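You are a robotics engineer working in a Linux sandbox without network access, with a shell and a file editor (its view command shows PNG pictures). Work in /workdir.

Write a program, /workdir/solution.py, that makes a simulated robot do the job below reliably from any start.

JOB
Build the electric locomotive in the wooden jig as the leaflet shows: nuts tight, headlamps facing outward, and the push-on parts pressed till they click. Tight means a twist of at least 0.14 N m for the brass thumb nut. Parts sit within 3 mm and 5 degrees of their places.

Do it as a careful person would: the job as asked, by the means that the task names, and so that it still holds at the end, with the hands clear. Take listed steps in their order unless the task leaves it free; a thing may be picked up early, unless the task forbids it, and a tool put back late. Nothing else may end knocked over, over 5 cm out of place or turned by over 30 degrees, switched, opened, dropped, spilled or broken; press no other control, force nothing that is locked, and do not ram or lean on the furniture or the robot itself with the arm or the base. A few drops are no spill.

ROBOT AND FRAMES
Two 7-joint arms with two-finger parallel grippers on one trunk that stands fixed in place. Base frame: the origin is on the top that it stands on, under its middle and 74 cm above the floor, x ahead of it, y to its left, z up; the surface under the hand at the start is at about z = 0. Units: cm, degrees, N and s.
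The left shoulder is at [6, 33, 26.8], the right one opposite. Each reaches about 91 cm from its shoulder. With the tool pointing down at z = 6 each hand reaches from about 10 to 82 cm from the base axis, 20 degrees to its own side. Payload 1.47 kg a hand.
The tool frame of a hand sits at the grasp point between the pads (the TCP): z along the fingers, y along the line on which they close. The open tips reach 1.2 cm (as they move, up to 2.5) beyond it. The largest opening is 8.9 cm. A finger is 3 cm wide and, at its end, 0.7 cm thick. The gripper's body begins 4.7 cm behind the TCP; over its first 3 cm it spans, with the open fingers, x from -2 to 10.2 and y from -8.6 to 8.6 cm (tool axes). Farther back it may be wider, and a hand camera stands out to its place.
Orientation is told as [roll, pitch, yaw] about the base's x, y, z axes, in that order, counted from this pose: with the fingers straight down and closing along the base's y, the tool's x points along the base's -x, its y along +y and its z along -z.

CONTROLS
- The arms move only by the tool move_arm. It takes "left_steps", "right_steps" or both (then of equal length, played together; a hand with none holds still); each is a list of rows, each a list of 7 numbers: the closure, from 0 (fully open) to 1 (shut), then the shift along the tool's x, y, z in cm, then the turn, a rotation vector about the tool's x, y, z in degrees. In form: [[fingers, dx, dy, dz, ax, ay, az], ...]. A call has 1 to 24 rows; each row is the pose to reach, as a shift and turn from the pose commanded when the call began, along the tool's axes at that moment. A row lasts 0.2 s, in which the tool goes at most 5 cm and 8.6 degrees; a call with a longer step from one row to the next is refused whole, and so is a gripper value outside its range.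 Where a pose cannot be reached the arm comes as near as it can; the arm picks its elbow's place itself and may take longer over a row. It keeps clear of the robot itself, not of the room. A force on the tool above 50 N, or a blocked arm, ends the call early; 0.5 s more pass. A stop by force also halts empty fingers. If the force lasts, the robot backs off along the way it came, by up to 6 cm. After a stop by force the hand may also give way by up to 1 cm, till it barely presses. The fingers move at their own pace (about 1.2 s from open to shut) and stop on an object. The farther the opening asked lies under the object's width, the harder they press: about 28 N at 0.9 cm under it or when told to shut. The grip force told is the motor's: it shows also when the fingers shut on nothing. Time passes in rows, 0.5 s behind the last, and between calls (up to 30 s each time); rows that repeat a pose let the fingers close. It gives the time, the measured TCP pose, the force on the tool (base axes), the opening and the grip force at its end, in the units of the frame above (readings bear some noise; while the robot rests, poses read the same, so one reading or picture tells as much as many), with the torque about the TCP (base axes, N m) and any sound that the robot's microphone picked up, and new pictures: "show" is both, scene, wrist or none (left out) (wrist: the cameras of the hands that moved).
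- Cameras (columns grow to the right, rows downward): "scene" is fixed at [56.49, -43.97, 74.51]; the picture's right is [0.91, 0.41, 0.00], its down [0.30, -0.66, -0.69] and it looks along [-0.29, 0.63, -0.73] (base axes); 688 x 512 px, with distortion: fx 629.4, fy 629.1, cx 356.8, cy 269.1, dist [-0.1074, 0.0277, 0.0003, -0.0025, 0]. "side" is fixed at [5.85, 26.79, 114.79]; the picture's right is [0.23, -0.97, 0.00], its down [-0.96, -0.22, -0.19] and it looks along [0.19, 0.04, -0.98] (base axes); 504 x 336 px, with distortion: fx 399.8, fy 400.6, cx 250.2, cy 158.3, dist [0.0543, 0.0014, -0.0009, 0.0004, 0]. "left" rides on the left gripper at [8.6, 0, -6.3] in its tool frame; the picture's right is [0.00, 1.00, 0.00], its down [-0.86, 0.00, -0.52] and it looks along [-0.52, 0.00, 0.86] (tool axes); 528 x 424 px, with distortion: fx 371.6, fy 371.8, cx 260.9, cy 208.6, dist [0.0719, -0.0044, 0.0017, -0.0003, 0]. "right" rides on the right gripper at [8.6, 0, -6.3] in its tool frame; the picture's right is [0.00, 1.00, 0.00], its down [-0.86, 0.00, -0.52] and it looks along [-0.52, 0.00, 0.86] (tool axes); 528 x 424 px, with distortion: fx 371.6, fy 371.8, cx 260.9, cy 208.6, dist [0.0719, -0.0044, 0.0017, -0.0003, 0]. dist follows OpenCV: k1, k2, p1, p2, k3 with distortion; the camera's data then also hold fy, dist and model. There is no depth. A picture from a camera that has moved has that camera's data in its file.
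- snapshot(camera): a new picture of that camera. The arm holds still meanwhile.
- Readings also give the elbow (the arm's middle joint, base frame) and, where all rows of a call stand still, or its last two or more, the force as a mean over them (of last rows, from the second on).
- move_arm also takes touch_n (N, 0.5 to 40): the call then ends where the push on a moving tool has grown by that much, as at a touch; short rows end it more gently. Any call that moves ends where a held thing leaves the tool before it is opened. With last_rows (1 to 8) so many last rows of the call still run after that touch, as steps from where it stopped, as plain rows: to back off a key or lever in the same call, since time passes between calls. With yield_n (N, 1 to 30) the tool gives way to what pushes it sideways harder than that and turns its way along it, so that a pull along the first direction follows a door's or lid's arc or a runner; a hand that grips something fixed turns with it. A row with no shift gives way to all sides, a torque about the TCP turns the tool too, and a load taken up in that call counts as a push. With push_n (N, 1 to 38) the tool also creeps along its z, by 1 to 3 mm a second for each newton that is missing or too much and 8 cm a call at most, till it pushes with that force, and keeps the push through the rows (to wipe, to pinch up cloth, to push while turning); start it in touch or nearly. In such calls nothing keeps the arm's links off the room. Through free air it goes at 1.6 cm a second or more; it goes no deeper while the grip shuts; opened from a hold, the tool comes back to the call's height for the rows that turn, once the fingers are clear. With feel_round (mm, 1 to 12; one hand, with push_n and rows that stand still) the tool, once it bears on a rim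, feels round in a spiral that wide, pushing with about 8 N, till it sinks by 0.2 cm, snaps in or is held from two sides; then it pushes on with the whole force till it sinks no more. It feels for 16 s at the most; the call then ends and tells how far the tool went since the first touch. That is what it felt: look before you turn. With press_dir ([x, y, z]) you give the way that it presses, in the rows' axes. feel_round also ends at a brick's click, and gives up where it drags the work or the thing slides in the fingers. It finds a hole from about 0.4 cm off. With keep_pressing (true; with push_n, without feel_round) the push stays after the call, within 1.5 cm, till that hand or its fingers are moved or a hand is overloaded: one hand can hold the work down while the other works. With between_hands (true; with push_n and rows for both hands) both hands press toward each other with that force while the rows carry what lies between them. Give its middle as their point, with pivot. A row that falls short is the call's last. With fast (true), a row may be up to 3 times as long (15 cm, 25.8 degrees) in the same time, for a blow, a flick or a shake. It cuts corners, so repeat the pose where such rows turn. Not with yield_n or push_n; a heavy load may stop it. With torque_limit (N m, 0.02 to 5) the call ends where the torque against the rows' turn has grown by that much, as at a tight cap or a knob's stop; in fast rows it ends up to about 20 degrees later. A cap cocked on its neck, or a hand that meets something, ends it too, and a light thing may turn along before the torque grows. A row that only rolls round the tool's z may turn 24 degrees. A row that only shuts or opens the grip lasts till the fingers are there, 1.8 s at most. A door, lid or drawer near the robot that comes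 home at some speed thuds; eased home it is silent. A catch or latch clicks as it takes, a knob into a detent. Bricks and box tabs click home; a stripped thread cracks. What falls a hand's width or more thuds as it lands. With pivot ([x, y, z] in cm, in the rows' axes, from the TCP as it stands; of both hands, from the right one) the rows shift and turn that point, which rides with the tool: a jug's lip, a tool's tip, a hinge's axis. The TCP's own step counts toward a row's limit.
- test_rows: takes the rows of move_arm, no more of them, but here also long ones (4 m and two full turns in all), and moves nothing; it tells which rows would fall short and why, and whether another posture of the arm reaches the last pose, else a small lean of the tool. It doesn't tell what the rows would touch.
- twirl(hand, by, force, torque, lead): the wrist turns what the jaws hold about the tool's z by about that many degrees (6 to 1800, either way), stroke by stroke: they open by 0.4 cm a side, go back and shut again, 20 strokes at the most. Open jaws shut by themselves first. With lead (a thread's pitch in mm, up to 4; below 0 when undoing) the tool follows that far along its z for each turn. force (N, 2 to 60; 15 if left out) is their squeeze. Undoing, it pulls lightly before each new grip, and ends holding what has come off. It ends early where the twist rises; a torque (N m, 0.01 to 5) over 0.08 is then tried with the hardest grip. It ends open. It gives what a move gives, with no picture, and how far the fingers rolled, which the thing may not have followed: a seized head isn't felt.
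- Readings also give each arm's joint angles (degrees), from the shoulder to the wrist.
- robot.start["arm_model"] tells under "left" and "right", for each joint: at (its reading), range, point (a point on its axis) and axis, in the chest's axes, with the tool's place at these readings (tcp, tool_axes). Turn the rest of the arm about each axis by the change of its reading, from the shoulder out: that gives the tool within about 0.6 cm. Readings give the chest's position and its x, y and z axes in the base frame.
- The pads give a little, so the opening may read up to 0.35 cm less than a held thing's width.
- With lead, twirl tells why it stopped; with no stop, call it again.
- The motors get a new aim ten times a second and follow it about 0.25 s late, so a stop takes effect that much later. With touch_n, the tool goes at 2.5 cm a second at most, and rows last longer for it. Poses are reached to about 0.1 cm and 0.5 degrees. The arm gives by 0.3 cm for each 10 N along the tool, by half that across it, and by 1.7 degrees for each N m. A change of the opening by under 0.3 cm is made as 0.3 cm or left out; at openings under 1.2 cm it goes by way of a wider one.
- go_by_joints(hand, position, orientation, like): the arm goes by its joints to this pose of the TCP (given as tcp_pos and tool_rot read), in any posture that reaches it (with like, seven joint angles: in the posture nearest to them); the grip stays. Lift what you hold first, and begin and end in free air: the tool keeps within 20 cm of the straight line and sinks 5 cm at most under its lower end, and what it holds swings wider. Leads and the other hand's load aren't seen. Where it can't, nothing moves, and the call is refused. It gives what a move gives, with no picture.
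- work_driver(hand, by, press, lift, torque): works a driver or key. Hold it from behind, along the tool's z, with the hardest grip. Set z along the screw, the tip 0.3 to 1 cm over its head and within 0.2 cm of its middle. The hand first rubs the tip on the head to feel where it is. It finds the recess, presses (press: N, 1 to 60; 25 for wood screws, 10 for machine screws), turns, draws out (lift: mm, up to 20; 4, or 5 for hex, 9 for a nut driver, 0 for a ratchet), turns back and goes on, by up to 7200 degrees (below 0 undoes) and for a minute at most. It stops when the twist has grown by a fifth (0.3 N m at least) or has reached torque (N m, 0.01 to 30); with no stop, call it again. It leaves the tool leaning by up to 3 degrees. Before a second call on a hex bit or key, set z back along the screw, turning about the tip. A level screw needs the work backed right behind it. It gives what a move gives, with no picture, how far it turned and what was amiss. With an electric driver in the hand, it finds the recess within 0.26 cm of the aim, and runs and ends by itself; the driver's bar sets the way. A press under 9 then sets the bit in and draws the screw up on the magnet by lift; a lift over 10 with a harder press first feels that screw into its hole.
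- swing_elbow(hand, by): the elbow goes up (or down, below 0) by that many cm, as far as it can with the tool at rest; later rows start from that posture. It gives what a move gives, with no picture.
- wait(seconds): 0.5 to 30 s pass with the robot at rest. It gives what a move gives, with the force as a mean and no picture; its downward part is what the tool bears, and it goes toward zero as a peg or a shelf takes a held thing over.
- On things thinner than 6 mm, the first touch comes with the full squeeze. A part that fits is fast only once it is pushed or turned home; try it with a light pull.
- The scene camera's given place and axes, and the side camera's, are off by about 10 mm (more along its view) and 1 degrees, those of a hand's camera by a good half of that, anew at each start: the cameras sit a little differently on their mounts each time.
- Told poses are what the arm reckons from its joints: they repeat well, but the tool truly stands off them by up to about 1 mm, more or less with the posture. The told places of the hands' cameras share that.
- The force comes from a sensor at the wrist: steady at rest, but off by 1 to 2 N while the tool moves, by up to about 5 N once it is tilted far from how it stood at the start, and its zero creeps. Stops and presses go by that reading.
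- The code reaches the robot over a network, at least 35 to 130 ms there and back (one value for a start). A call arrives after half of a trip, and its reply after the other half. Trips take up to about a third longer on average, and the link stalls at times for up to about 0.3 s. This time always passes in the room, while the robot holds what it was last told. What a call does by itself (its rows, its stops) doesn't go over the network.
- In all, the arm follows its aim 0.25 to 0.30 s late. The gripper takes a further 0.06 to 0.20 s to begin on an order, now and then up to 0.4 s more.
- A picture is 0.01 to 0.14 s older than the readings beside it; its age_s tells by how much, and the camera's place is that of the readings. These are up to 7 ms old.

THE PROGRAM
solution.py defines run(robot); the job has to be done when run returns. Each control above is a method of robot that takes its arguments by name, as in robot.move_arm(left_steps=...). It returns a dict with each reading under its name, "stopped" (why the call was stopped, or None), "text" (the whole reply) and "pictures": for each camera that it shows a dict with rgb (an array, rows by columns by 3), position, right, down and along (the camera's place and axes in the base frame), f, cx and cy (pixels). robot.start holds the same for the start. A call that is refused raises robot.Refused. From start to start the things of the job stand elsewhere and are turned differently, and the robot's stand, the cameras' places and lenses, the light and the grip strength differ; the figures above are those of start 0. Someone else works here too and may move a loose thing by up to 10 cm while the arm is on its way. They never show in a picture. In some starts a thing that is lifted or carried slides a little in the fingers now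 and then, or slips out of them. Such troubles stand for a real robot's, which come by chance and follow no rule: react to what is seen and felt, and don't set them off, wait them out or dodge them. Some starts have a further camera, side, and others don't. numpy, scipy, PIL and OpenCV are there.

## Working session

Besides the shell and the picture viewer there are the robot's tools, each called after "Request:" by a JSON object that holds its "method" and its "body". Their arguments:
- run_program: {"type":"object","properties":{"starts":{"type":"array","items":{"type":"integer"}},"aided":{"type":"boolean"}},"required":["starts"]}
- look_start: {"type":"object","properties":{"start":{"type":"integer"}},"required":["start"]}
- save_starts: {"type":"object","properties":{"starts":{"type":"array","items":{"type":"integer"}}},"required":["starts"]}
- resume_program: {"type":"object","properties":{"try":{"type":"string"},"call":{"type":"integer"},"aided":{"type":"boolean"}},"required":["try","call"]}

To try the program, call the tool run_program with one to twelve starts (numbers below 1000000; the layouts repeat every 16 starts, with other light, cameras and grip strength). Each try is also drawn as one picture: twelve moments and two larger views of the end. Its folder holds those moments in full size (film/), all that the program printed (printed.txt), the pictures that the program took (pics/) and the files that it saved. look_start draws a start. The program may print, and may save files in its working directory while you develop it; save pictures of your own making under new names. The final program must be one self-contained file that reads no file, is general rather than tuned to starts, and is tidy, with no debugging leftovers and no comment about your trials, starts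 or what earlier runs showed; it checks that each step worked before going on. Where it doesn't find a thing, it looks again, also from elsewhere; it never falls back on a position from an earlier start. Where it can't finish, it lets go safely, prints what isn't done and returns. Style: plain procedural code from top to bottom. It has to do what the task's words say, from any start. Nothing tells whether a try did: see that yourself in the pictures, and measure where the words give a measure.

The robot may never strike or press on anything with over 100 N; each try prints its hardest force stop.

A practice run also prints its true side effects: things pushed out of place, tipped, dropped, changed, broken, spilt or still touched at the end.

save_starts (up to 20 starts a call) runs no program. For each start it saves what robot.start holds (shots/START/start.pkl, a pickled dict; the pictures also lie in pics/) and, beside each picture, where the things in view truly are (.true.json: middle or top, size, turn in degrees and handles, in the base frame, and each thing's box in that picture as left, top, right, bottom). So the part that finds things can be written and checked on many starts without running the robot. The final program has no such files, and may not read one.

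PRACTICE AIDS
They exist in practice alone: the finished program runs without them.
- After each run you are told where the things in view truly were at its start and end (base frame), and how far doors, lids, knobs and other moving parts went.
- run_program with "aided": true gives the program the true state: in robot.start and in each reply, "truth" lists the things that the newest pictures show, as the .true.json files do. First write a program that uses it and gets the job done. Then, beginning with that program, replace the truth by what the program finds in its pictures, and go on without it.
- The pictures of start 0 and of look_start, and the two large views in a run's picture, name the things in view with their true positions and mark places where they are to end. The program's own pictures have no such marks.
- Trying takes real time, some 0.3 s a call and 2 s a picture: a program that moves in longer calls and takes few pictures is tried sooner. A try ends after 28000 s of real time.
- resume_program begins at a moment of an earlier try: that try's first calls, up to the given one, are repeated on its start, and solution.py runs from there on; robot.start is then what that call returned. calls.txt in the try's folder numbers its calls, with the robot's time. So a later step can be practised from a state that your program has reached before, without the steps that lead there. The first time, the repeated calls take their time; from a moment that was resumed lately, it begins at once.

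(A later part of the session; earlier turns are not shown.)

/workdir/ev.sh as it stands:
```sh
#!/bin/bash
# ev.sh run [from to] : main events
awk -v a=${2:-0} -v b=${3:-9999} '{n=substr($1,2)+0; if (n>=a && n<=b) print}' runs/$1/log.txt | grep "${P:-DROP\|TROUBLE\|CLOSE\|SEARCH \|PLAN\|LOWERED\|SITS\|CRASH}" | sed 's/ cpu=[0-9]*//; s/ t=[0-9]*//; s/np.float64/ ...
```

```bash
cd /workdir && cat src/l_handle.py src/m_seat.py
```

```text
# ---------------------------------------------------------------- taking a part and putting it down

# Where a part that has slid in the fingers is looked for: shifts along the tool's x and z, and a turn between the pads.
SLIDES = ((0, 0, 0), (0, 0.35, 0), (0, 0.8, 0), (-0.35, 0, 0), (0, 0.1, 8), (0, 0.1, -8), (0, 0.3, 17), (0, 0.3, -17))
UNSEEN = 0.6  # the match that a held part is given while too little of it shows


def creep(hand, goal, step=0.3, touch=3.0):
    """Moves slowly, no farther than to a touch. Returns whether it got there."""
    glide(hand, goal, step, touch_n=touch)
    return norm(hand_pose(hand)[:3, 3] - goal[:3, 3]) < 0.3


def rise(hand, height):
    if "force" in str(glide(hand, raised(hand_pose(hand), height), step=1.0)["stopped"]):
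        raise Trouble(f"the {hand} hand is caught")


def lift_off(height):
    """Lifts the held part gently. One that something holds fast is left where it is."""
    hand, thing = state["held"]["hand"], state["held"]["thing"]
    start = hand_pose(hand)
    if not creep(hand, raised(start, 1.5), 0.15, 3.5):
        creep(hand, start, 0.15)
        let_go(held_pose(), 0.6, 5.0)
        raise Trouble(f"something holds the {thing['kind']} fast")
    rise(hand, height - 1.5)


def nearest_likeness(kind, T, wanted):
    """The pose in which a part looks as it does in T and that is turned most like another."""
    if kind in ROUND:
        turn = (inv(T) @ wanted)[:2, :2]
        return T @ flat(0, 0, 0, np.degrees(np.arctan2(turn[1, 0] - turn[0, 1], turn.trace())))
    return max(likenesses(kind, T), key=lambda P: (P[:3, :3] * wanted[:3, :3]).sum())


def offset(kind, A, B):
    """How far apart two poses of a part are, in cm and in degrees."""
    return norm(middle(kind, A) - middle(kind, B)), norm(gap(A, nearest_likeness(kind, B, A))[3:])


def relocate(thing, view):
    """Fits a loose part anew near its last place. Returns whether it is there."""
    kind, T = thing["kind"], thing["pose"]
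    cover([view], surroundings(thing))
    here = middle(kind, T) * [1, 1, 0]
    rests = [pose(-here) @ T]
    if kind == "lamp" and abs(T[2, 1]) > 0.9:
        rests.append(resting(kind, (-90 * np.sign(T[2, 1]), 0, 0)))
    places = here + lattice(*[(0, -0.7, 0.7)] * 2, [0])
    poses = [T] + [P for rest in rests for P, _ in likely_poses(kind, rest, places, [view])]
    best = max((judged(kind, P, [view]) for P in poses), key=lambda guess: guess["merit"])
    if best["merit"] > 0.22:
        thing["pose"] = nearest_likeness(kind, best["pose"], T)
    return best["merit"] > 0.22


def touch_up(thing, view):
    """Fits a perched part anew, from where it was seen before. Returns whether it is there."""
    if by_the_jig(thing["pose"][:3, 3], 16, 9):
        sight_assembly([view], assembly()[0])
    change, match = refine(solids_of([thing]), [view], (0.15, 0.15, 0.03, 1, 1, 1), (8, 5, 3, 2, 1.2), surroundings(thing))
    thing["pose"] = change @ thing["pose"]
    return match > 0.2


def viewpoints(hand, thing, grasp):
    """Poses near a grasp from which the camera has a part in full view, the best first."""
    point, near = middle(thing["kind"], thing["pose"]), 16 + 0.5 * extent(thing["kind"]).max()
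    tilt = np.degrees(np.arcsin(grasp[2, 0]))
    aimed = [looking_at(hand, point, near + farther, yaw_of(grasp) + turn, max(tilt, least))
             for least in (-5, -15, -25, -45) for turn in (0, 40, -40) for farther in (0, 5, 11)]
    return aimed + [raised(grasp, height) @ flat(0, 0, -back) for back, height in ((5, 3), (2, 4), (0, 7.5), (0, 4))]


def roomy_opening(grasp, width, *but):
    """How far the fingers can open round a part without meeting its neighbours."""
    maps = obstacles(*but)
    openings = np.minimum(width + np.array([1.4, 1.1, 0.8, 0.5]), WIDEST)
    rooms = [min(hand_room(grasp[None], finger_points(opening), maps, -1)[0], 0.5) for opening in openings]
    return openings[np.argmax(rooms) if max(rooms) > 0 else -1]


def holds(hand, width):
    return state["closure"][hand] == 1 and abs(opening_of(hand) - width) < 0.3


def fit_in_hand(view, kind, grip, spread, slides=SLIDES[:1]):
    """Fits a part between the fingers to a picture. Returns its pose in the tool's axes and how well that matches."""
    pads, found = pose((0, 0, tip_depth(view["opening"]) - 0.5)), []
    shown, possible = (len(visible_edges(view, MODELS[kind], view["tool"] @ grip, blockers))
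                       for blockers in (solids_of(assembly()), ()))
    if shown <= max(20, 0.7 * possible):
        return grip, UNSEEN
    for x, z, turn in slides:
        slid = bool(x or z or turn)
        guess = view["tool"] @ pads @ pose((x, 0, z), (0, turn, 0)) @ inv(pads) @ grip
        change, match = refine([(kind, guess)], [view], spread, (12, 9) * slid + (7, 4, 2.5, 1.5, 1.2),
                               solids_of(assembly()), 500, view["tool"])
        found.append((nearest_likeness(kind, inv(view["tool"]) @ change @ guess, grip), match - 0.08 * slid))
    return max(found, key=lambda fit: fit[1])


def check_grip():
    """Looks at the held part. Returns the picture and whether the part still sits in the fingers as it was taken."""
    held = state["held"]
    kind, view, spread = held["thing"]["kind"], look(held["hand"]), (0.2, 0.1, 0.003, 0.2, 2, 1)
    if not holds(held["hand"], held["width"]):
        raise Trouble(f"the {kind} is no longer in the fingers")
    grip, match = fit_in_hand(view, kind, held["grip"], spread)
    if match < 0.75 * held["match"] or offset(kind, grip, held["grip"])[0] > 0.12:
        grip, match = fit_in_hand(view, kind, held["grip"], spread, SLIDES)
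    held["grip"] = grip
    covered = silhouette(view, [(kind, view["tool"] @ held["grip"])]) | finger_mask(view)
    view["screened"] = cv2.dilate(covered, np.ones((13, 13), np.uint8))
    shift, turn = offset(kind, held["taken"], held["grip"])
    return view, shift < 0.2 and turn < 3 and match > 0.45 * held["match"]


def squared(grip, width):
    """A part's pose in the tool's axes once the pads have set its faces flat against them."""
    across = grip[:3, np.abs(grip[1, :3]).argmax()]
    pads = pose((0, 0, tip_depth(width) - 0.5))
    return pads @ pose(turn=np.degrees(np.cross(across * np.sign(across[1]), (0, 1, 0)))) @ inv(pads) @ grip


def take(hand, thing, width):
    """Shuts the fingers on the part between them, checks that they have it and sees how it sits."""
    set_fingers(hand, 0)
    view, kind = look(hand), thing["kind"]
    grip, match = fit_in_hand(view, kind, squared(inv(view["tool"]) @ thing["pose"], width), (0.1, 0.1, 0.003, 0.1, 0.1, 2))
    if not holds(hand, width) or match < 0.22:
        raise Trouble(f"the fingers did not get the {kind} as they should")
    state["held"] = dict(hand=hand, thing=thing, width=width, grip=grip, taken=grip, match=match)


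def pinch(hand, thing, width):
    """Shuts the fingers on a part that may turn a little as they meet it."""
    set_fingers(hand, 0)
    if not 0.5 * width < opening_of(hand) < width + 0.6:
        raise Trouble(f"the fingers did not get the {thing['kind']}")
    state["held"] = dict(hand=hand, thing=thing, width=opening_of(hand), grip=inv(hand_pose(hand)) @ thing["pose"])


def pick_up(move):
    """Takes a part as planned. Returns False if a blocked way or a close look calls for a new plan."""
    hand, thing = move["hand"], move["thing"]
    kind, thing["pose"] = thing["kind"], move["start"]
    park(other(hand))
    if not travel_to_any(hand, viewpoints(hand, thing, thing["pose"] @ move["grip"])):
        state["setbacks"] += [move, move]
        return False
    set_fingers(hand, np.clip(move["width"] + 1.4, 5.0, WIDEST))
    if not (touch_up if thing.get("perched") else relocate)(thing, look(hand)):
        raise Trouble(f"the {kind} is not where it was")
    if norm(gap(move["start"], thing["pose"]) * [1, 1, 1, 0.08, 0.08, 0.08]) > 1.0:
        return False
    grasp = thing["pose"] @ move["grip"]
    set_fingers(hand, roomy_opening(grasp, move["width"], thing))
    travel(hand, raised(grasp, 4.0))
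    if move["goal"] is not None and not find_way(hand, raised(move["goal"] @ move["grip"], 7.5), obstacles(thing)):
        state["setbacks"] += [move, move]
        return False
    if not creep(hand, grasp):
        raise Trouble(f"the fingers met something on their way to the {kind}")
    (pinch if move["goal"] is None else take)(hand, thing, move["width"])
    if not thing.get("perched"):
        rise(hand, 2.0)
    elif not thing.get("on_seat"):
        lift_off(2.0)
    return True


def let_go(place, spare, height):
    held, state["held"] = state["held"], None
    held["thing"]["pose"] = place
    set_fingers(held["hand"], min(opening_of(held["hand"]) + spare, WIDEST))
    rise(held["hand"], height)


def lower_to_table(place, goal):
    held = state["held"]
    creep(held["hand"], raised(goal, -1.0), 0.2, 2.0)
    if held_pose()[2, 3] > place[2, 3] + 1.5:
        raise Trouble(f"something is in the way of the {held['thing']['kind']} on the table")
    let_go(place, roomy_opening(goal, held["width"]) - held["width"], 4.0)


def put_down(place):
    """Stands the held part on the table as planned."""
    held = state["held"]
    travel(held["hand"], raised(place @ inv(held["grip"]), 2.5))
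    check_grip()
    goal = place @ inv(held["grip"])
    if goal[2, 2] > -0.4 or norm(gap(hand_pose(held["hand"]), goal)[3:]) > 12:
        goal = pose(place[:3, 3] - held_pose()[:3, 3]) @ hand_pose(held["hand"])
    lower_to_table(place, goal)
    if held["thing"].get("astray"):
        look_closely(held["thing"])


def put_aside():
    """Lets the held part go at a free place on the table, as upright as the grip allows, and sees how it lies."""
    held = state["held"]
    for place in places_to_let_go(held)[:8]:
        goal = place @ inv(held["grip"])
        if travel_to_any(held["hand"], [raised(goal, 3.0)]):
            lower_to_table(place, goal)
            return look_closely(held["thing"])
    raise Trouble(f"there is no free place for the {held['thing']['kind']}")


# ---------------------------------------------------------------- fitting a part

# The leaflet's steps. Each part has what it sits on, its distance from the middle (a pair has one each way), its
# height over the underside of the chassis, and how far it has to be lifted to come clear of its seat.
STEPS = dict(chassis=("jig", 0, 0, 1.2), wheelset=("chassis", 3.6, -0.35, 3.15), motor=("chassis", 0, 1.2, 1.6),
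             footplate=("chassis", 0, 1.5, 2.7), disc=("chassis", 6.4, 3.1, 2.4), nut=("chassis", 6.4, 4.5, 1.0),
             board=("footplate", 0, 3.1, 0.65), speaker=("board", 0, 4.1, 0.7), cab=("footplate", 0, 3.1, 2.4),
             bonnet=("footplate", 6.07, 3.1, 5.2), coupling=("footplate", 10.75, 1.98, 0.95),
             roof=("cab", 0, 7.7, 0.6), pantograph=("roof", 0, 9.8, 0.6), lamp=("bonnet", 8.07, 6.3, 0.7))
# How far over its seat the hand leaves a part that it cannot take all the way down.
LEFT_HIGH = dict(motor=0.55, nut=0.5)
# The parts that click, each with the opening and the height at which the fingertips can press on it.
PUSH_ON = dict(board=(1.0, 1.0), speaker=(0, 1.4), roof=(1.0, 2.1), pantograph=(0, 2.66), lamp=(0, 2.0))
TIGHT = 0.2


def assembly():
    return [thing for thing in state["things"] if "seat" in thing]


def seats_of(kind):
    """A part's seats in the jig's axes."""
    _, x, z, _ = STEPS[kind]
    return [flat(0, 0, 2.6, yaw) @ flat(x, 0, z) for yaw in ((0, 180) if x else (0,))]


def open_seats(kind):
    taken = [thing["seat"][:3, 3] for thing in assembly() if thing["kind"] == kind]
    return [seat for seat in seats_of(kind) if all(norm(seat[:3, 3] - place) > 1 for place in taken)]


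def host_of(kind, seat):
    """The fitted part that a seat is on; until there is one, the jig."""
    hosts = [thing for thing in assembly() if thing["kind"] == STEPS[kind][0]]
    return min(hosts or assembly()[:1], key=lambda host: norm(host["seat"][:3, 3] - seat[:3, 3]))


def seat_pose(kind, seat):
    host = host_of(kind, seat)
    return host["pose"] @ inv(host["seat"]) @ seat


def sight_assembly(views, host):
    """Fits all that is built so far to pictures, then one part of it by itself. Returns whether it was found."""
    built = assembly()
    change, match = shift_of_assembly(views)
    if match < 0.2:
        return False
    for thing in built + [thing for thing in loose() if thing.get("perched")]:
        thing["pose"] = change @ thing["pose"]
    rest = solids_of(thing for thing in built if thing is not host)
    change, _ = refine(solids_of([host]), views, (0.03, 0.03, 0.003, 0.003, 0.003, 0.2), (2.5, 1.5, 1.2), rest, 900, host["pose"])
    host["pose"] = change @ host["pose"]
    return True


def line_up(seat, views):
    """Looks at the held part and at its seat. Returns the pose of the tool at which the part would be home."""
    kind = state["held"]["thing"]["kind"]
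    view, steady = check_grip()
    if not steady:
        raise Trouble(f"the {kind} has slid in the fingers")
    views.append(view)
    if not sight_assembly(views, host_of(kind, seat)):
        raise Trouble("the locomotive does not look as it should")
    return nearest_likeness(kind, seat_pose(kind, seat), held_pose()) @ inv(state["held"]["grip"])


def bring_over(hand, seat, goal):
    """Carries the held part to just over its seat, with a look from the side and one from there."""
    kind, views = state["held"]["thing"]["kind"], []
    lead, beside = STEPS[kind][3], 7.5 if extent(kind).max() > 10 else 3.0
    outward = pose(0.3 * goal[:3, 0] * (kind == "bonnet"))
    if not travel_to_any(hand, [raised(goal @ inv(state["held"]["grip"]), lead + up) @ flat(0, side * beside)
                                for up in (5, 8, 2.2) for side in (1, -1, 0)]):
        raise Trouble(f"the {hand} arm has no way to the seat of the {kind}")
    above = outward @ raised(line_up(seat, views), lead + 0.6)
    go_straight(hand, at_height(above, hand_pose(hand)[2, 3]), 2.0)
    if not creep(hand, above, 0.5):
        raise Trouble(f"the {kind} met something over its seat")
    home = line_up(seat, views)
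    creep(hand, outward @ raised(home, lead + 0.3))
    if kind == "bonnet" and creep(hand, outward @ raised(home, 0.8)):
        creep(hand, raised(home, 0.8), 0.1)
    return home


def bear_down(hand, force):
    """Pushes lightly, giving way sideways, until the hand sinks no more."""
    for _ in range(5):
        before = hand_pose(hand)[2, 3]
        stand_still(hand, 6, push_n=force, yield_n=1)
        if before - hand_pose(hand)[2, 3] < 0.08:
            return


def lower_into_seat(hand, home):
    """Lets the held part down; where it catches, it is felt into place."""
    kind = state["held"]["thing"]["kind"]
    low_enough = home[2, 3] + LEFT_HIGH.get(kind, 0) + (0.33 if kind in PUSH_ON else 0.3)
    for width in (3, 5):
        creep(hand, raised(home, LEFT_HIGH.get(kind, 0) - 0.3), 0.15, 2.5)
        bear_down(hand, 4)
        if hand_pose(hand)[2, 3] > low_enough:
            stand_still(hand, 8, push_n=5 if kind in LEFT_HIGH else 8, feel_round=width)
            bear_down(hand, 4)
        if hand_pose(hand)[2, 3] <= low_enough:
            return
        stand_still(hand, 6, push_n=1, yield_n=1)
        rise(hand, 0.5)
        creep(hand, at_height(home, hand_pose(hand)[2, 3]), 0.15)
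    raise Trouble(f"the {kind} does not go into its seat")


def press(hand, give):
    """Pushes harder and harder until a click is heard, or until the fingers slide."""
    top = hand_pose(hand)[2, 3]
    for force in (10, 14, 18, 22, 26, 30, 34):
        if state["clicked"] or hand_pose(hand)[2, 3] < top - 0.3:
            break
        stand_still(hand, 8, push_n=force, yield_n=give)
    stand_still(hand, 6, push_n=6, yield_n=1)


def press_from_above(hand, thing, home):
    """Presses a part home with the fingertips."""
    opening, top = PUSH_ON[thing["kind"]]
    set_fingers(hand, opening)
    goal = pose(thing["pose"][:3, 3] + (top + tip_depth(opening)) * UP - home[:3, 3]) @ home
    creep(hand, at_height(goal, hand_pose(hand)[2, 3]), 0.5)
    creep(hand, raised(goal, 0.8), 0.5)
    creep(hand, raised(goal, -0.3), 0.15, 2.5)
    press(hand, 5)
    stand_still(hand, 6, push_n=1, yield_n=1)
    set_fingers(hand, opening + 0.6)
    rise(hand, 4.0)


def tighten(hand):
    """Screws the held nut down. Returns whether it came tight; the fingers end open."""
    for _ in range(6):
        if "torque" in str(command("twirl", hand=hand, by=1800, force=20, torque=TIGHT, lead=0.8)["stopped"]):
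            return True
    return False


def sits_well(thing, views):
    """Whether pictures show a part in its seat."""
    rest = solids_of(known for known in assembly() if known is not thing)
    change, match = refine(solids_of([thing]), views, (0.1, 0.1, 0.1, 1, 1, 2), (7, 4, 2.5, 1.5, 1.2), rest, 900, thing["pose"])
    shift, turn = offset(thing["kind"], thing["pose"], change @ thing["pose"])
    return match > 0.3 and shift < 0.3 and turn < 4


def inspect(hand, thing):
    """Checks a part that was just fitted, from where the hand is and if need be from two more sides."""
    set_fingers(hand, 6.0)
    kind, start = thing["kind"], hand_pose(hand)
    for turn in (0, 30, -30):
        goal = looking_at(hand, middle(kind, thing["pose"]), 20, yaw_of(start) + turn, 0)
        if turn == 0 or travel_to_any(hand, [goal]):
            view = look(hand)
            if sight_assembly([view], host_of(kind, thing["seat"])) and sits_well(thing, [view]):
                return True
    return False


def take_out(hand, thing, grasp, width):
    """Takes a part again that does not sit as it should."""
    del thing["seat"]
    set_fingers(hand, min(width + 1.0, WIDEST))
    travel(hand, raised(grasp, 5.0))
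    creep(hand, grasp)
    take(hand, thing, width)
    raise Trouble(f"the {thing['kind']} does not sit as it should")


def fit_part(goal):
    """Puts the held part into its seat, makes it fast and checks it."""
    hand, thing, width = (state["held"][key] for key in ("hand", "thing", "width"))
    kind = thing["kind"]
    seat = min(open_seats(kind), key=lambda seat: norm(seat_pose(kind, seat)[:3, 3] - goal[:3, 3]))
    home = line_up(seat, []) if thing.get("on_seat") else bring_over(hand, seat, goal)
    lower_into_seat(hand, home)
    if kind in PUSH_ON:
        press(hand, 1)
    stand_still(hand, 6, push_n=2 if kind == "nut" else 1, yield_n=1)
    fast = kind == "nut" and tighten(hand)
    grasp = hand_pose(hand)
    thing["seat"] = seat
    let_go(seat_pose(kind, seat), 0.6, 5.0)
    if kind in PUSH_ON and not state["clicked"]:
        press_from_above(hand, thing, home)
    fast, state["clicked"] = fast or state["clicked"], False
    if not inspect(hand, thing) or kind in (*PUSH_ON, "nut") and not fast:
        if not fast:
            take_out(hand, thing, grasp, width)
        state["faults"].append(f"a {kind} is fast but may not sit true")
```

```bash
cd /workdir && cat src/n_job.py; ls runs/024_start24/film
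```

```text
# ---------------------------------------------------------------- the job

def begin(robot):
    state.update(robot=robot, reading=robot.start, arms=robot.start["arm_model"], chest=np.array(robot.start["chest position"]),
                 closure=dict.fromkeys(HANDS, 0.0), zoom=dict.fromkeys(HANDS, 1.0), wood={}, things=[], held=None, move=None,
                 clicked=False, setbacks=[], faults=[], walls=(60, 56), leaflet=flat(200, 0), dice=np.random.default_rng(0),
                 parking=dict(left=15, right=-45), clutter=np.zeros(GRID.shape[:2], np.float32),
                 foreign=np.zeros(GRID.shape[:2], bool))
    state["told mount"] = {hand: inv(hand_pose(hand)) @ told_pose(robot.start["pictures"][hand]) for hand in HANDS}
    state["mount"] = dict(state["told mount"])


def plan_for(thing, direct=True):
    return plan(thing, [seat_pose(thing["kind"], seat) for seat in open_seats(thing["kind"])], direct)


def hemmed_in(thing):
    """Whether the growing locomotive would make a part near the jig much harder to take than it is now."""
    jig, kinds = state["things"][0]["pose"], list(STEPS)
    if thing.get("roomy") or not by_the_jig(middle(thing["kind"], thing["pose"]), 19, 11):
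        return False
    built = [(kind, jig @ seat) for kind in kinds[:kinds.index(thing["kind"]) + 1] for seat in seats_of(kind)]
    later = cost_of_taking(thing, planned=built)
    thing["roomy"] = later < 5
    return not thing["roomy"] and cost_of_taking(thing) + 2 < later


def in_the_way_of(thing):
    """The neighbours that keep the hand from a part, the likeliest first."""
    def distance(known):
        return norm(middle(known["kind"], known["pose"]) - middle(thing["kind"], thing["pose"])) - extent(known["kind"]).max() / 2
    near = sorted((known for known in loose() if known is not thing and distance(known) < 9), key=distance)
    if cost_of_taking(thing, *near) > cost_of_taking(thing) - 2:
        return []
    return sorted(near, key=lambda known: cost_of_taking(thing, known))


def note_arrivals(kind):
    """Counts a part as fitted that lies in its seat and needs no more than that."""
    for thing in loose(kind) if kind not in (*PUSH_ON, "nut") else []:
        for seat in open_seats(kind):
            shift, turn = offset(kind, seat_pose(kind, seat), thing["pose"])
            if shift < 0.22 and turn < 4:
                thing.update(seat=seat, pose=seat_pose(kind, seat))


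def next_move(kind):
    """The next move for a step. Parts that are perched, in the way or soon hard to take are moved first."""
    perched = [thing for thing in loose() if thing.get("perched")]
    if perched:
        return (plan_finish if perched[0].get("on_seat") else plan_pinch)(perched[0])
    asides = [thing for thing in loose() if thing["kind"] != kind and hemmed_in(thing)]
    moves = [plan_for(thing) for thing in loose(kind)]
    if all(move["cost"] == np.inf for move in moves):
        asides += [known for thing in loose(kind) for known in in_the_way_of(thing)]
        moves = [plan_pinch(thing) for thing in loose(kind)]
    best = min(moves, key=lambda move: move["cost"])
    return next((move for move in (plan_for(thing, direct=False) for thing in asides) if move["cost"] < np.inf), best)


def advance(kind):
    if not loose(kind):
        raise Trouble(f"no {kind} is in sight")
    move = state["move"] = next_move(kind)
    if move["cost"] == np.inf:
        raise Trouble(f"the {move['thing']['kind']} cannot be reached")
    if pick_up(move):
        if move["goal"] is None:
            put_aside()
        else:
            (fit_part if move["seated"] else put_down)(move["goal"])
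    state["move"] = None


def come_free():
    """Puts a held part on the table and lifts the hands clear."""
    held = state["held"]
    if held:
        stand_still(held["hand"], 3)
        if holds(held["hand"], held["width"]):
            lift_off(STEPS[held["thing"]["kind"]][3] + 1.0)
            return put_aside()
        held["thing"]["pose"], state["held"] = held_pose(), None
        forget(held["thing"])
    for hand in HANDS:
        if hand_pose(hand)[2, 3] < 20:
            set_fingers(hand, min(opening_of(hand) + 0.6 * (state["closure"][hand] == 1), WIDEST))
            rise(hand, 4.0)


def recover(kind):
    """Clears up after a mishap and looks again: at the part, round its last place, round the jig and all over."""
    move, was_held, places = state["move"], bool(state["held"]), [state["things"][0]["pose"][:3, 3]]
    come_free()
    state["move"] = None
    if move:
        thing, kind = move["thing"], move["thing"]["kind"]
        state["setbacks"] += [move] * ("hand" in move)
        places.insert(0, thing["pose"][:3, 3])
        if not was_held and any(thing is known for known in loose()):
            look_closely(thing, SURE)
    for least in (SURE, DOUBTFUL):
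        for place in places:
            if kind in missing():
                search(kind, place, least)
        if kind in missing():
            update_map(whole_tour(state["dice"].uniform(-6, 6)), work_area(), least)


def do_step(kind):
    """Fits the parts of one step of the leaflet, recovering from a fair number of mishaps."""
    mishaps, upset = 0, False
    for _ in range(50):
        try:
            if upset:
                recover(kind)
            upset = False
            note_arrivals(kind)
            if not open_seats(kind):
                return
            advance(kind)
        except Trouble as trouble:
            mishaps, upset = mishaps + 1, True
            if mishaps > 12:
                raise
            print(f"Trying again, as {trouble}.")
    raise Trouble(f"the {kind} does not get to its seat")


def stand_down():
    """Lets go of anything that is still held, on the table or else just where it is, and parks both arms."""
    try:
        come_free()
    except Trouble:
        held = state["held"]
        if held:
            creep(held["hand"], raised(hand_pose(held["hand"]), -hand_pose(held["hand"])[2, 3]), 0.5)
            let_go(held_pose(), 1.0, 5.0)
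    for hand in HANDS:
        park(hand)


def run(robot):
    begin(robot)
    try:
        first_survey()
        if missing():
            update_map(whole_tour(6), work_area())
        state["foreign"] = state["clutter"] > 0
        for kind in STEPS:
            do_step(kind)
    except Trouble as trouble:
        print(f"Giving up, as {trouble}.")
    try:
        stand_down()
    except Trouble as trouble:
        state["faults"].append(f"the arms are not parked, as {trouble}")
    faults = [f"a {kind} is not fitted" for kind in STEPS if open_seats(kind)] + state["faults"]
    print("Not done: " + "; ".join(faults) + "." if faults else "The locomotive is built.")
00_0s.png
01_37s.png
02_121s.png
03_192s.png
04_275s.png
05_422s.png
06_586s.png
07_1048s.png
08_1230s.png
09_1455s.png
10_1801s.png
11_2041s.png
```

View /workdir/runs/024_start24/film.png

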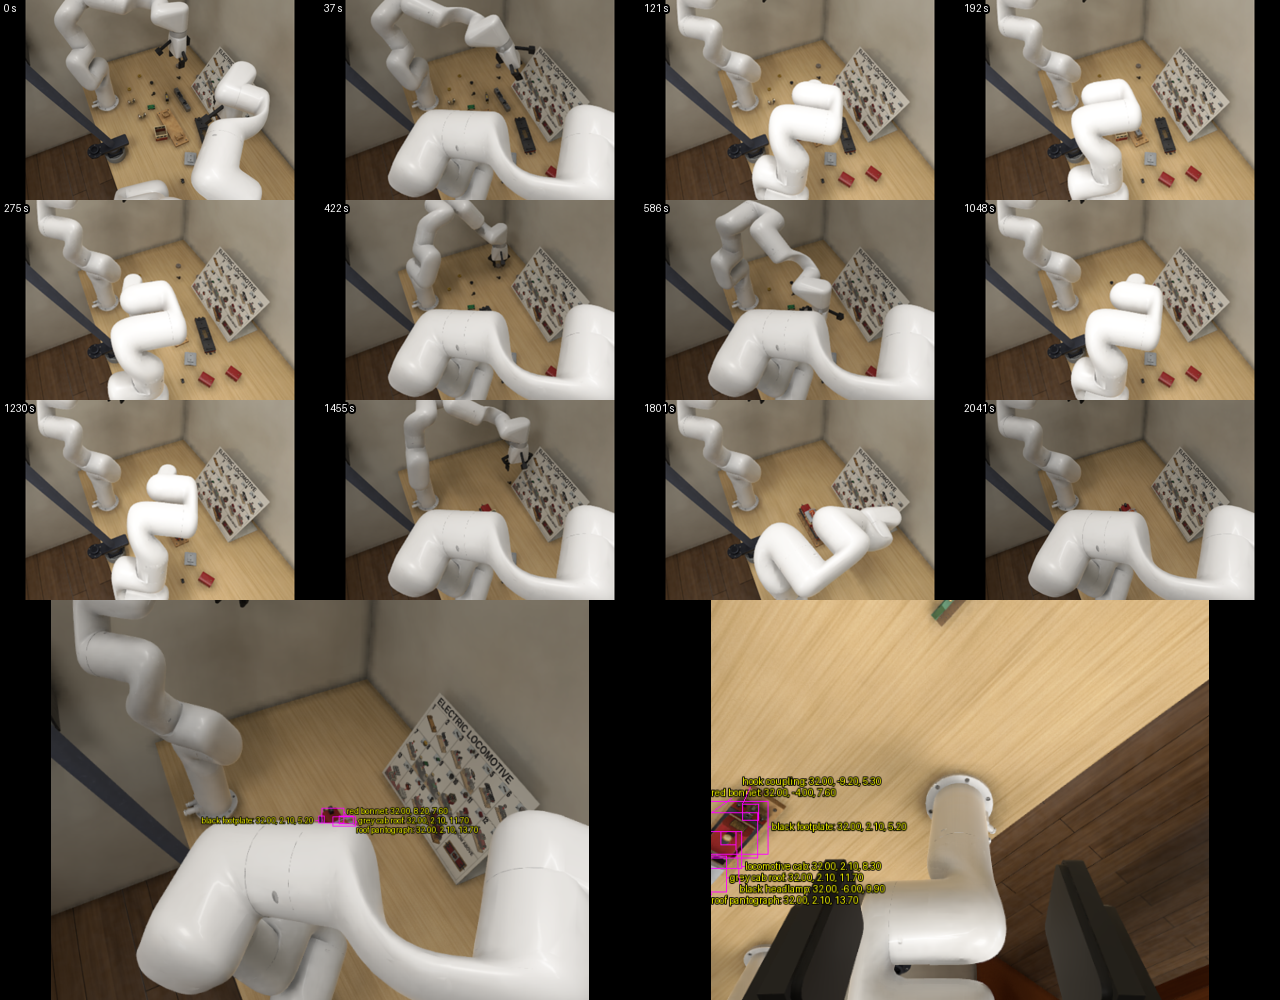

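```bash
cd /workdir && cat src/g_move.py src/j_survey.py; python -c "
from PIL import Image
print(Image.open('runs/024_start24/film.png').size)"
```

```text
# ---------------------------------------------------------------- moving through free air

TALLEST_PART = extent("chassis")[2]


def held_pose():
    return hand_pose(state["held"]["hand"]) @ state["held"]["grip"]


def load_points(hand):
    """Points on the fingers and on what they hold, in the tool's axes."""
    points, held = finger_points(opening_of(hand)), state["held"]
    if held and held["hand"] == hand:
        points = np.vstack([points, apply(held["grip"], thinned(MODELS[held["thing"]["kind"]]["skin"], 400))])
    return points


def sweep(stops):
    """Closely spaced joint angles on the way through the given ones."""
    return np.vstack([np.linspace(a, b, 2 + int((np.abs(b - a) * [1, 1, 0.5, 0.7, 0.4, 0.4, 0.2]).max() / 1.2))
                      for a, b in zip(stops, stops[1:])])


def hand_gets_by(hand, stops, maps):
    """Whether hand and load keep their distance on the way by the joints, or as much of it as its two ends have."""
    poses = forward(hand, sweep(stops))[0]
    floor = TALLEST_PART + 0.2 if norm(poses[:, :2, 3] - poses[0, :2, 3], axis=1).max() > 14 else 1.0
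    for points, wanted in ((load_points(hand), 1.5), (body_points(opening_of(hand)), 2.0)):
        gaps = hand_room(poses, points, maps, floor)
        if gaps.min() + 0.01 < np.clip(min(gaps[0], gaps[-1]), 0.25, wanted):
            return False
    return True


def at_height(T, height):
    return raised(T, max(0.0, height - T[2, 3]))


def around_shoulder(hand, bearing, radius, height):
    place = shoulder(hand)[:2] + radius * np.array([np.cos(np.radians(bearing)), np.sin(np.radians(bearing))])
    return tool((*place, height), bearing + 180)


def bearing_of(hand, T):
    x, y = T[:2, 3] - shoulder(hand)[:2]
    return np.degrees(np.arctan2(y, x))


def swung(hand, T, bearing):
    hub = flat(*shoulder(hand))
    return hub @ flat(0, 0, 0, bearing - bearing_of(hand, T)) @ inv(hub) @ T


def detours(hand, *ends):
    """Stops between two poses: none, with the arm drawn in, or with its posture changed at one bearing."""
    bearings = [bearing_of(hand, T) for T in ends]
    drawn_in = [around_shoulder(hand, bearing, 35, max(T[2, 3], 12)) for bearing, T in zip(bearings, ends)]
    return [[], drawn_in] + [[swung(hand, T, bearing) for T in ends] for bearing in bearings + [-40 * side_of(hand)]]


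def find_way(hand, goal, maps):
    """The lowest clear way to a pose: straight up, by the joints, straight down. None if there is none."""
    start, now, best = hand_pose(hand), reading(hand, "joint angles"), (-np.inf, None)
    for detour in range(5):
        for height in (0, 8, 10, 12, 14, 16, 19, 22, 26, 30, 36):
            stops = [at_height(start, height), at_height(goal, height)]
            stops[1:1] = detours(hand, *stops)[detour]
            angles, strain = inverse(hand, stops)
            (lifted, lowered), (up, down) = inverse(hand, [stops[0], goal], [now, angles[-1]])
            angles[0], strain[0] = (lifted, up) if height > start[2, 3] else (now, 0)
            if strain.sum() + down < np.inf and hand_gets_by(hand, angles, maps):
                gaps = arm_room(hand, sweep([now, *angles, lowered]), maps, reading(other(hand), "joint angles"))
                if gaps.min() > max(best[0], min(gaps[0], 0) - 0.5):
                    best = gaps.min(), (stops, angles)
                if best[0] > min(gaps[0], gaps[-1], 2.5) - 0.6:
                    return best[1]
    return best[1]


def arrived(hand, reply, goal):
    return not reply["stopped"] and norm(gap(hand_pose(hand), goal) * [1, 1, 1, 0.2, 0.2, 0.2]) < 1.0


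def go_straight(hand, goal, step=4.5):
    """A straight move through free air. A hand that does not get there goes back."""
    start = hand_pose(hand)
    if not arrived(hand, glide(hand, goal, step), goal):
        glide(hand, start, step)
        raise Trouble(f"the {hand} arm stopped on its way")


def jump(hand, goal, angles):
    turn = Rotation.from_matrix(goal[:3, :3] @ DOWN).as_euler("xyz", degrees=True)
    reply = command("go_by_joints", hand=hand, position=goal[:3, 3].tolist(), orientation=turn.tolist(), like=angles.tolist())
    if not arrived(hand, reply, goal):
        raise Trouble(f"the {hand} arm stopped on its way")


def follow(hand, before, after, goal):
    """Goes from one posture to another by the joints; where that is refused, in short straight pieces."""
    try:
        jump(hand, goal, after)
    except Refusal:
        for T in list(forward(hand, sweep([before, after])[6:-3:6])[0]) + [goal]:
            go_straight(hand, T)


def travel(hand, goal):
    way = find_way(hand, goal, obstacles())
    if way is None:
        raise Trouble(f"the {hand} arm has no clear way")
    stops, angles = way
    if stops[0][2, 3] > hand_pose(hand)[2, 3] + 0.2:
        go_straight(hand, stops[0])
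    for stop, before, after in zip(stops[1:], angles, angles[1:]):
        pieces = np.linspace(before, after, 2 + int(abs(after[0] - before[0]) / 55))
        for first, last, T in zip(pieces, pieces[1:], list(forward(hand, pieces)[0][1:-1]) + [stop]):
            follow(hand, first, last, T)
    if stops[-1][2, 3] > goal[2, 3] + 0.01:
        go_straight(hand, goal, 3.0)


def with_room(hand, poses):
    """Those of the poses at which the arm, the hand and its load keep well clear of everything."""
    poses, maps = np.array(poses), obstacles()
    angles, strain = inverse(hand, poses)
    clear = np.isfinite(strain) & (arm_room(hand, angles, maps, reading(other(hand), "joint angles")) > 0.1)
    points = np.vstack([load_points(hand), finger_points(WIDEST), body_points(WIDEST)])
    return poses[clear & (hand_room(poses, points, maps, 1.0) >= 1)]


def travel_to_any(hand, poses):
    """Goes to the first of some poses to which there is a way. Returns whether there was one."""
    for goal in with_room(hand, poses)[:5]:
        if find_way(hand, goal, obstacles()):
            travel(hand, goal)
            return True
    return False


def parking(hand):
    return around_shoulder(hand, state["parking"][hand], 27, 50)


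def choose_parking(hand):
    """Has an arm wait as far to its side as the walls allow, unless that cramps the other one over the jig."""
    jig, maps = state["things"][0]["pose"], obstacles()
    over, strain = inverse(other(hand), [tool(apply(jig, (x, 0, z)), yaw_of(jig)) for x in (-9, 0, 9) for z in (14, 20)])

    def merit(bearing):
        parked = inverse(hand, around_shoulder(hand, bearing, 27, 50))[0]
        by_a_wall = (fixed_room(balls(hand, parked)) - BALLS)[0, 5:].min() < 3
        return arm_room(other(hand), over, maps, parked)[np.isfinite(strain)].min(initial=1.5) - 9 * by_a_wall
    state["parking"][hand] = max(dict(left=(65, 45, 30, 15), right=(-45, -30, -15))[hand], key=merit)


def park(hand):
    if norm(hand_pose(hand)[:3, 3] - parking(hand)[:3, 3]) > 2:
        travel(hand, parking(hand))


def camera_at(hand, position, yaw, tilt):
    T = tool(position, yaw, tilt)
    T[:3, 3] -= T[:3, :3] @ state["mount"][hand][:3, 3]
    return T


def looking_at(hand, point, distance, yaw, tilt):
    along = (tool((0, 0, 0), yaw, tilt) @ state["mount"][hand])[:3, 2]
    return camera_at(hand, point - distance * along, yaw, tilt)


# ---------------------------------------------------------------- looking the table over

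# Where the cameras go, 42 cm up: x, y, yaw and tilt. Those of the second round need to know where the walls are.
LOOKOUTS = dict(left=[(33, 33, 180, 5), (34, 4, 140, 8), (50, 4, 150, 30), (52, 34, 180, 30), (33, 36, 70, 10)],
                right=[(33, -33, 180, 5), (30, -8, 210, 8), (50, -4, 210, 30), (52, -34, 180, 30), (42, -54, 150, 22)])
FAR_LOOKOUTS = [(46, 56, 215, 25), (22, 66, 245, 15), (50, 76, 225, 30), (20, 86, 255, 28)]


def tour(hand, lookouts, shift):
    """Pictures from those of the lookouts, moved by a shift, that the arm can get to."""
    park(other(hand))
    set_fingers(hand, WIDEST)
    views = []
    for x, y, yaw, tilt in lookouts:
        goal = camera_at(hand, (x - shift, y + shift, 42), yaw + 3 * shift, tilt)
        if find_way(hand, goal, obstacles()):
            travel(hand, goal)
            views.append(look(hand))
    return views


def whole_tour(shift):
    return tour("right", LOOKOUTS["right"], shift) + tour("left", LOOKOUTS["left"] + FAR_LOOKOUTS, shift)


def from_the_shoulders():
    return np.min([norm(GRID - shoulder(hand)[:2], axis=-1) for hand in HANDS], 0)


def work_area():
    reach = from_the_shoulders()
    return (GRID < state["walls"]).all(-1) & (GRID[..., 0] > -8) & (norm(GRID, axis=-1) > 5.5) & (reach > 7) & (reach < 84)


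def map_clutter(views, where):
    """Enters the heights of whatever the views show there that is no known thing."""
    cover(views, surroundings())
    heights = np.zeros(where.shape, np.float32)
    for patch in patches(views, where & (fixed_room(np.insert(GRID, 2, 0.9, -1)) > 0)):
        if len(patch) * CELL ** 2 > 1.5:
            levels = np.arange(1.0, TALLEST_PART)
            solid = np.cumprod(tally(views, patch[:, None] * [1, 1, 0] + levels[:, None] * UP)[1] == 0, axis=1)
            heights[cells(patch)] = solid.sum(1) + 1
    seen = np.zeros(where.shape, bool)
    seen[where] = tally(views, np.insert(GRID[where], 2, 0, 1))[0] > 0
    state["clutter"] = np.where(seen, heights, state["clutter"])


def first_survey():
    """Finds the walls, the leaflet, the jig and the parts, and calibrates the cameras on them."""
    for hand in HANDS:
        T = around_shoulder(hand, 0, 33, 33)
        jump(hand, T, inverse(hand, T)[0][0])
    views = []
    for hand in HANDS[::-1]:
        own = tour(hand, LOOKOUTS[hand], 0)
        find_fingers(own)
        state["wood"][hand] = learn_wood(own)
        views += own
    calibrate(views, [], (4, 3, 2, 1.5))
    state["walls"] = find_walls(views)
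    views += tour("left", FAR_LOOKOUTS, 0)
    state["walls"] = find_walls(views)
    jig = find_jig(views) or find_jig(views + whole_tour(6))
    if not jig:
        raise Trouble("the jig is not in sight")
    calibrate(views, [jig], (5, 3, 2))
    state.update(things=[jig], leaflet=find_leaflet(views, *state["walls"]), clutter=np.float32(6) * work_area())
    recognise(views, work_area(), as_laid_out)
    calibrate(views, state["things"], (4, 3, 2, 1.5))
    map_clutter(views, work_area())
    for hand in HANDS:
        choose_parking(hand)


def loose(kind=None):
    return [thing for thing in on_the_table() if "seat" not in thing and kind in (None, thing["kind"])]


def forget(thing):
    state["things"] = [known for known in state["things"] if known is not thing]
(1280, 1000)
```

```bash
cd /workdir && ls runs/024_start24/pics | tail -4; cat > endpics.py <<'EOF'
import sys, glob, cv2, numpy as np
runs = sorted(glob.glob(f"runs/{sys.argv[1]}_start*"), key=lambda r: int(r.split("start")[1]))
tiles = []
for r in runs:
    files = sorted(glob.glob(r + "/pics/*.png"), key=lambda f: int(f.split("/")[-1].split("_")[0]))
    im = cv2.imread(files[-1 - (int(sys.argv[2]) if len(sys.argv) > 2 else 0)])
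    im = cv2.resize(im, (400, 321), interpolation=cv2.INTER_AREA)
    cv2.putText(im, r.split("start")[1], (4, 20), 0, 0.7, (255, 0, 0), 2)
    tiles.append(im)
while len(tiles) % 4: tiles.append(np.zeros_like(tiles[0]))
cv2.imwrite("v/a.png", np.vstack([np.hstack(tiles[i:i + 4]) for i in range(0, len(tiles), 4)]))
EOF
python endpics.py 024
```

```text
993_left.json
993_left.png
999_left.json
999_left.png
```

View /workdir/v/a.png

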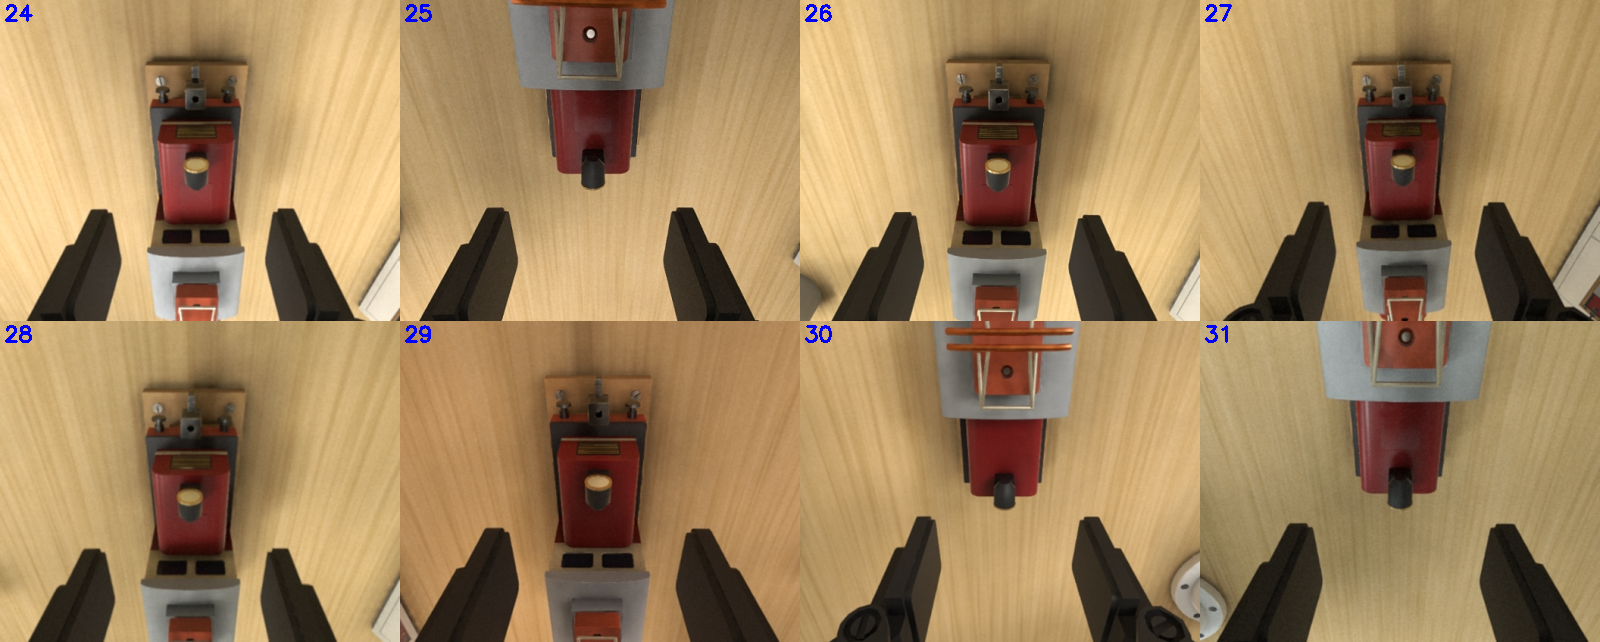

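```bash
cd /workdir && for s in 24 25 26 27 28 29 30 31; do echo "== $s"; P="TROUBLE\|CRASH" W=150 ./ev.sh 024_start$s; done; cat src/z_log.py | head -110
```

```text
== 24
[610] TROUBLE the coupling is not where it was
[686] TROUBLE the coupling has slid in the fingers
[918] TROUBLE go_by_joints was refused: it found no way there; nothing moved
== 25
[200] TROUBLE the wheelset does not go into its seat
[749] TROUBLE the roof has slid in the fingers
[779] TROUBLE the roof slipped out of the fingers
[780] TROUBLE the roof slipped out of the fingers
[877] TROUBLE the pantograph slipped out of the fingers
== 26
[114] TROUBLE the wheelset has slid in the fingers
[146] TROUBLE the fingers did not get the wheelset as they should
[399] TROUBLE the disc slipped out of the fingers
[400] TROUBLE the disc slipped out of the fingers
[546] TROUBLE the nut slipped out of the fingers
[1027] TROUBLE go_by_joints was refused: it found no way there; nothing moved
[1061] TROUBLE the lamp has slid in the fingers
[1147] TROUBLE go_by_joints was refused: it found no way there; nothing moved
== 27
[642] TROUBLE the roof cannot be reached
[866] TROUBLE the lamp slipped out of the fingers
[903] TROUBLE the fingers did not get the lamp as they should
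[1026] TROUBLE go_by_joints was refused: it found no way there; nothing moved
== 28
[583] TROUBLE the bonnet slipped out of the fingers
[892] TROUBLE go_by_joints was refused: it found no way there; nothing moved
[968] TROUBLE the fingers did not get the lamp as they should
== 29
[76] TROUBLE the fingers did not get the chassis as they should
[190] TROUBLE the wheelset has slid in the fingers
[232] TROUBLE the wheelset has slid in the fingers
[295] TROUBLE the fingers did not get the motor as they should
== 30
[367] TROUBLE the nut slipped out of the fingers
[866] TROUBLE go_by_joints was refused: it found no way there; nothing moved
== 31
[182] TROUBLE the fingers did not get the motor as they should
[621] TROUBLE the coupling has slid in the fingers
[888] TROUBLE go_by_joints was refused: it found no way there; nothing moved
import time as _time, pickle as _pickle, traceback as _tb, os as _os, glob as _glob, sys as _sys, resource as _res
np.set_printoptions(suppress=True, linewidth=220, precision=2)
def note(*a):
    with open('log.txt', 'a') as f: print(f"[{state.get('calls',0)} t={state['reading']['time_s']:.0f} cpu={_time.process_time():.0f}]", *a, file=f)
def _init(self, *a):
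    Exception.__init__(self, *a); note('TROUBLE', *a)
Trouble.__init__ = _init
_command = command
def _logged(name, kw, r):
    h = kw.get('hand') or ('left' if 'left_steps' in kw else 'right' if 'right_steps' in kw else None)
    extra = {k: v for k, v in r.items() if not k.startswith(('left', 'right', 'chest', 'time_s', 'truth', 'text', 'pictures', 'stopped in')) and v is not None}
    if h:
        rows = kw.get(h + '_steps')
        o = {k: v for k, v in kw.items() if k not in ('hand', 'like', 'position', 'orientation', h + '_steps')}
        note('  >', name, h[0], (len(rows), np.round(rows[-1], 2).tolist()) if rows else '', o or '', 'tcp', r[h + '_tcp_pos'], r[h + '_tool_rot'], 'F', r[h + '_ft_force'], 'M', r[h + '_ft_torque'], 'w', r[h + '_opening'], r[h + '_gripper_force'], 'q', np.round(r[h + '_joint angles']).astype(int).tolist(), list(extra.values()) or '')
    elif name == 'wait' and extra: note('  > wait', list(extra.values()))
    if 'truth' in r: state['truth'] = r['truth']
def command(name, **kw):
    state['calls'] = state.get('calls', 0) + 1
    before = state['reading']
    try: r = _command(name, **kw)
    except Trouble:
        if state['reading'] is not before: _logged(name, kw, state['reading'])
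        raise
    _logged(name, kw, r)
    return r
_look = look
def look(hand):
    v = _look(hand); v['number'] = state['views'] = state.get('views', -1) + 1; held = state['held']
    with open('views.pkl', 'ab') as f:
        _pickle.dump({**{k: x for k, x in v.items() if k in ('hand','tool','opening','focal','centre','dist','number')}, 'rgb': cv2.imencode('.png', v['rgb'])[1], 'call': state['calls'], 'mount': dict(state['mount']), 'zoom': dict(state['zoom']), 'told mount': state['told mount'], 'wood': dict(state['wood']), 'q': {h: reading(h, 'joint angles') for h in HANDS}, 'tcp': hand_pose(hand), 'held': held and (held['thing']['kind'], held['grip']),
                      'things': solids_of(on_the_table()), 'built': solids_of(assembly()), 'truth': state.get('truth'), 'leaflet': state.get('leaflet')}, f)
    note('  view', v['number'], hand, _sys._getframe(1).f_code.co_name, 'F', state['reading'][hand + '_ft_force'])
    return v
_refine = refine
def refine(solids, views, *a, **k):
    change, match = _refine(solids, views, *a, **k); who = _sys._getframe(1).f_code.co_name
    if who in ('sight_assembly', 'sits_well'):
        T = a[4]; note(who.upper() if who == 'sits_well' else who, solids[-1][0] if len(solids) == 1 else 'all', round(match, 2), gap(T, change @ T))
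    return change, match
_fit_in_hand = fit_in_hand
def fit_in_hand(view, kind, grip, *a):
    G, match = _fit_in_hand(view, kind, grip, *a); ref = state['held'].get('taken', grip) if state['held'] else grip
    note('grip' if state['held'] else 'took', kind, round(match, 2), middle(kind, G) - middle(kind, ref), gap(inv(ref), inv(G))[3:], 'w', view['opening'])
    return G, match
_relocate = relocate
def relocate(thing, view):
    T = thing['pose']; r = _relocate(thing, view)
    note('relocate', thing['kind'], r, round(judged(thing['kind'], thing['pose'], [view])['merit'], 2), gap(T, thing['pose']))
    return r
_pick_up = pick_up
def pick_up(move):
    G = move['start'] @ move['grip']
    note('PLAN', move['thing']['kind'], move['hand'], round(move['cost'], 1), move.get('seated', 'PINCH'), move['start'][:3, 3], '' if move['goal'] is None else move['goal'][:3, 3], 'w', move['width'], 'tilt', round(np.degrees(np.arcsin(G[2, 0]))), 'up', round(move['start'][2, 2], 2))
    return _pick_up(move)
_lower = lower_into_seat
def lower_into_seat(hand, home):
    note('home', home[:3, 3], round(yaw_of(home), 1))
    try: return _lower(hand, home)
    finally: note('LOWERED', state['held']['thing']['kind'], hand, gap(home, hand_pose(hand)) * [1, 1, -1, 1, 1, 1])
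_update_map = update_map
def update_map(views, where, *a):
    before = list(state['things']); _update_map(views, where, *a)
    note('MAP gone', [t['kind'] for t in before if not any(t is u for u in state['things'])], 'new', [(t['kind'], round(t['merit'], 2), t['pose'][:3, 3].round(1), t['pose'][2, :3].round(1)) for t in state['things'] if not any(t is u for u in before)], 'missing', missing(), 'clutter', int((state['clutter'][where] > 0).sum()))
_look_closely = look_closely
def look_closely(thing, *a):
    r = _look_closely(thing, *a)
    note('CLOSE', thing['kind'], r, round(thing['merit'], 2), 'SEAT' if thing.get('on_seat') else 'perched' if thing.get('perched') else 'rest', thing['pose'][:3, 3].round(2), 'up', thing['pose'][2, :3].round(2), 'truth', [(t['name'][:14], t.get('centre'), t.get('tilt')) for t in state.get('truth') or [] if thing['kind'] in t['name']])
    return r
_search = search
def search(kind, place, least):
    note('SEARCH', place.round(1), missing(), least); _search(kind, place, least); note('SEARCHED missing', missing(), [(t['kind'], round(t['merit'], 2), t['pose'][:3, 3].round(2)) for t in loose() if t.get('on_seat')])
_touch_up = touch_up
def touch_up(thing, view):
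    T = thing['pose']; r = _touch_up(thing, view); note('TOUCH_UP', thing['kind'], r, gap(T, thing['pose'])); return r
_shift = shift_of_assembly
def shift_of_assembly(views):
    change, match = _shift(views); J = assembly()[0]['pose']; note('shift', views[-1]['hand'], round(match, 2), gap(J, change @ J)[[0, 1, 5]]); return change, match
_first_survey = first_survey
def first_survey():
    _first_survey(); note('SURVEY missing', missing(), 'least', [(t['kind'], round(t['merit'], 2)) for t in state['things'][-3:]], 'walls', state['walls'], 'MB', _res.getrusage(0).ru_maxrss >> 10)
def checkpoint(name):
    import gzip
    with gzip.open(f"ck_{state['calls']:04d}_{name}.pkl.gz", 'wb', 1) as f:
        _pickle.dump({k: v for k, v in state.items() if k not in ('robot', 'reading')}, f)
def restore(robot, path):
    import gzip
    state.update(_pickle.load(gzip.open(path)), robot=robot, reading=robot.start)
_advance = advance
def advance(kind):
    checkpoint(kind)
    return _advance(kind)
_recover = recover
def recover(kind):
    checkpoint('recover')
    return _recover(kind)
_run = run
def run(robot):
    try: _run(robot)
    except Exception: note('CRASH', _tb.format_exc()); print('CRASH', _tb.format_exc()[-300:])
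    note('END', state['faults'], 'MB', _res.getrusage(0).ru_maxrss >> 10)
```

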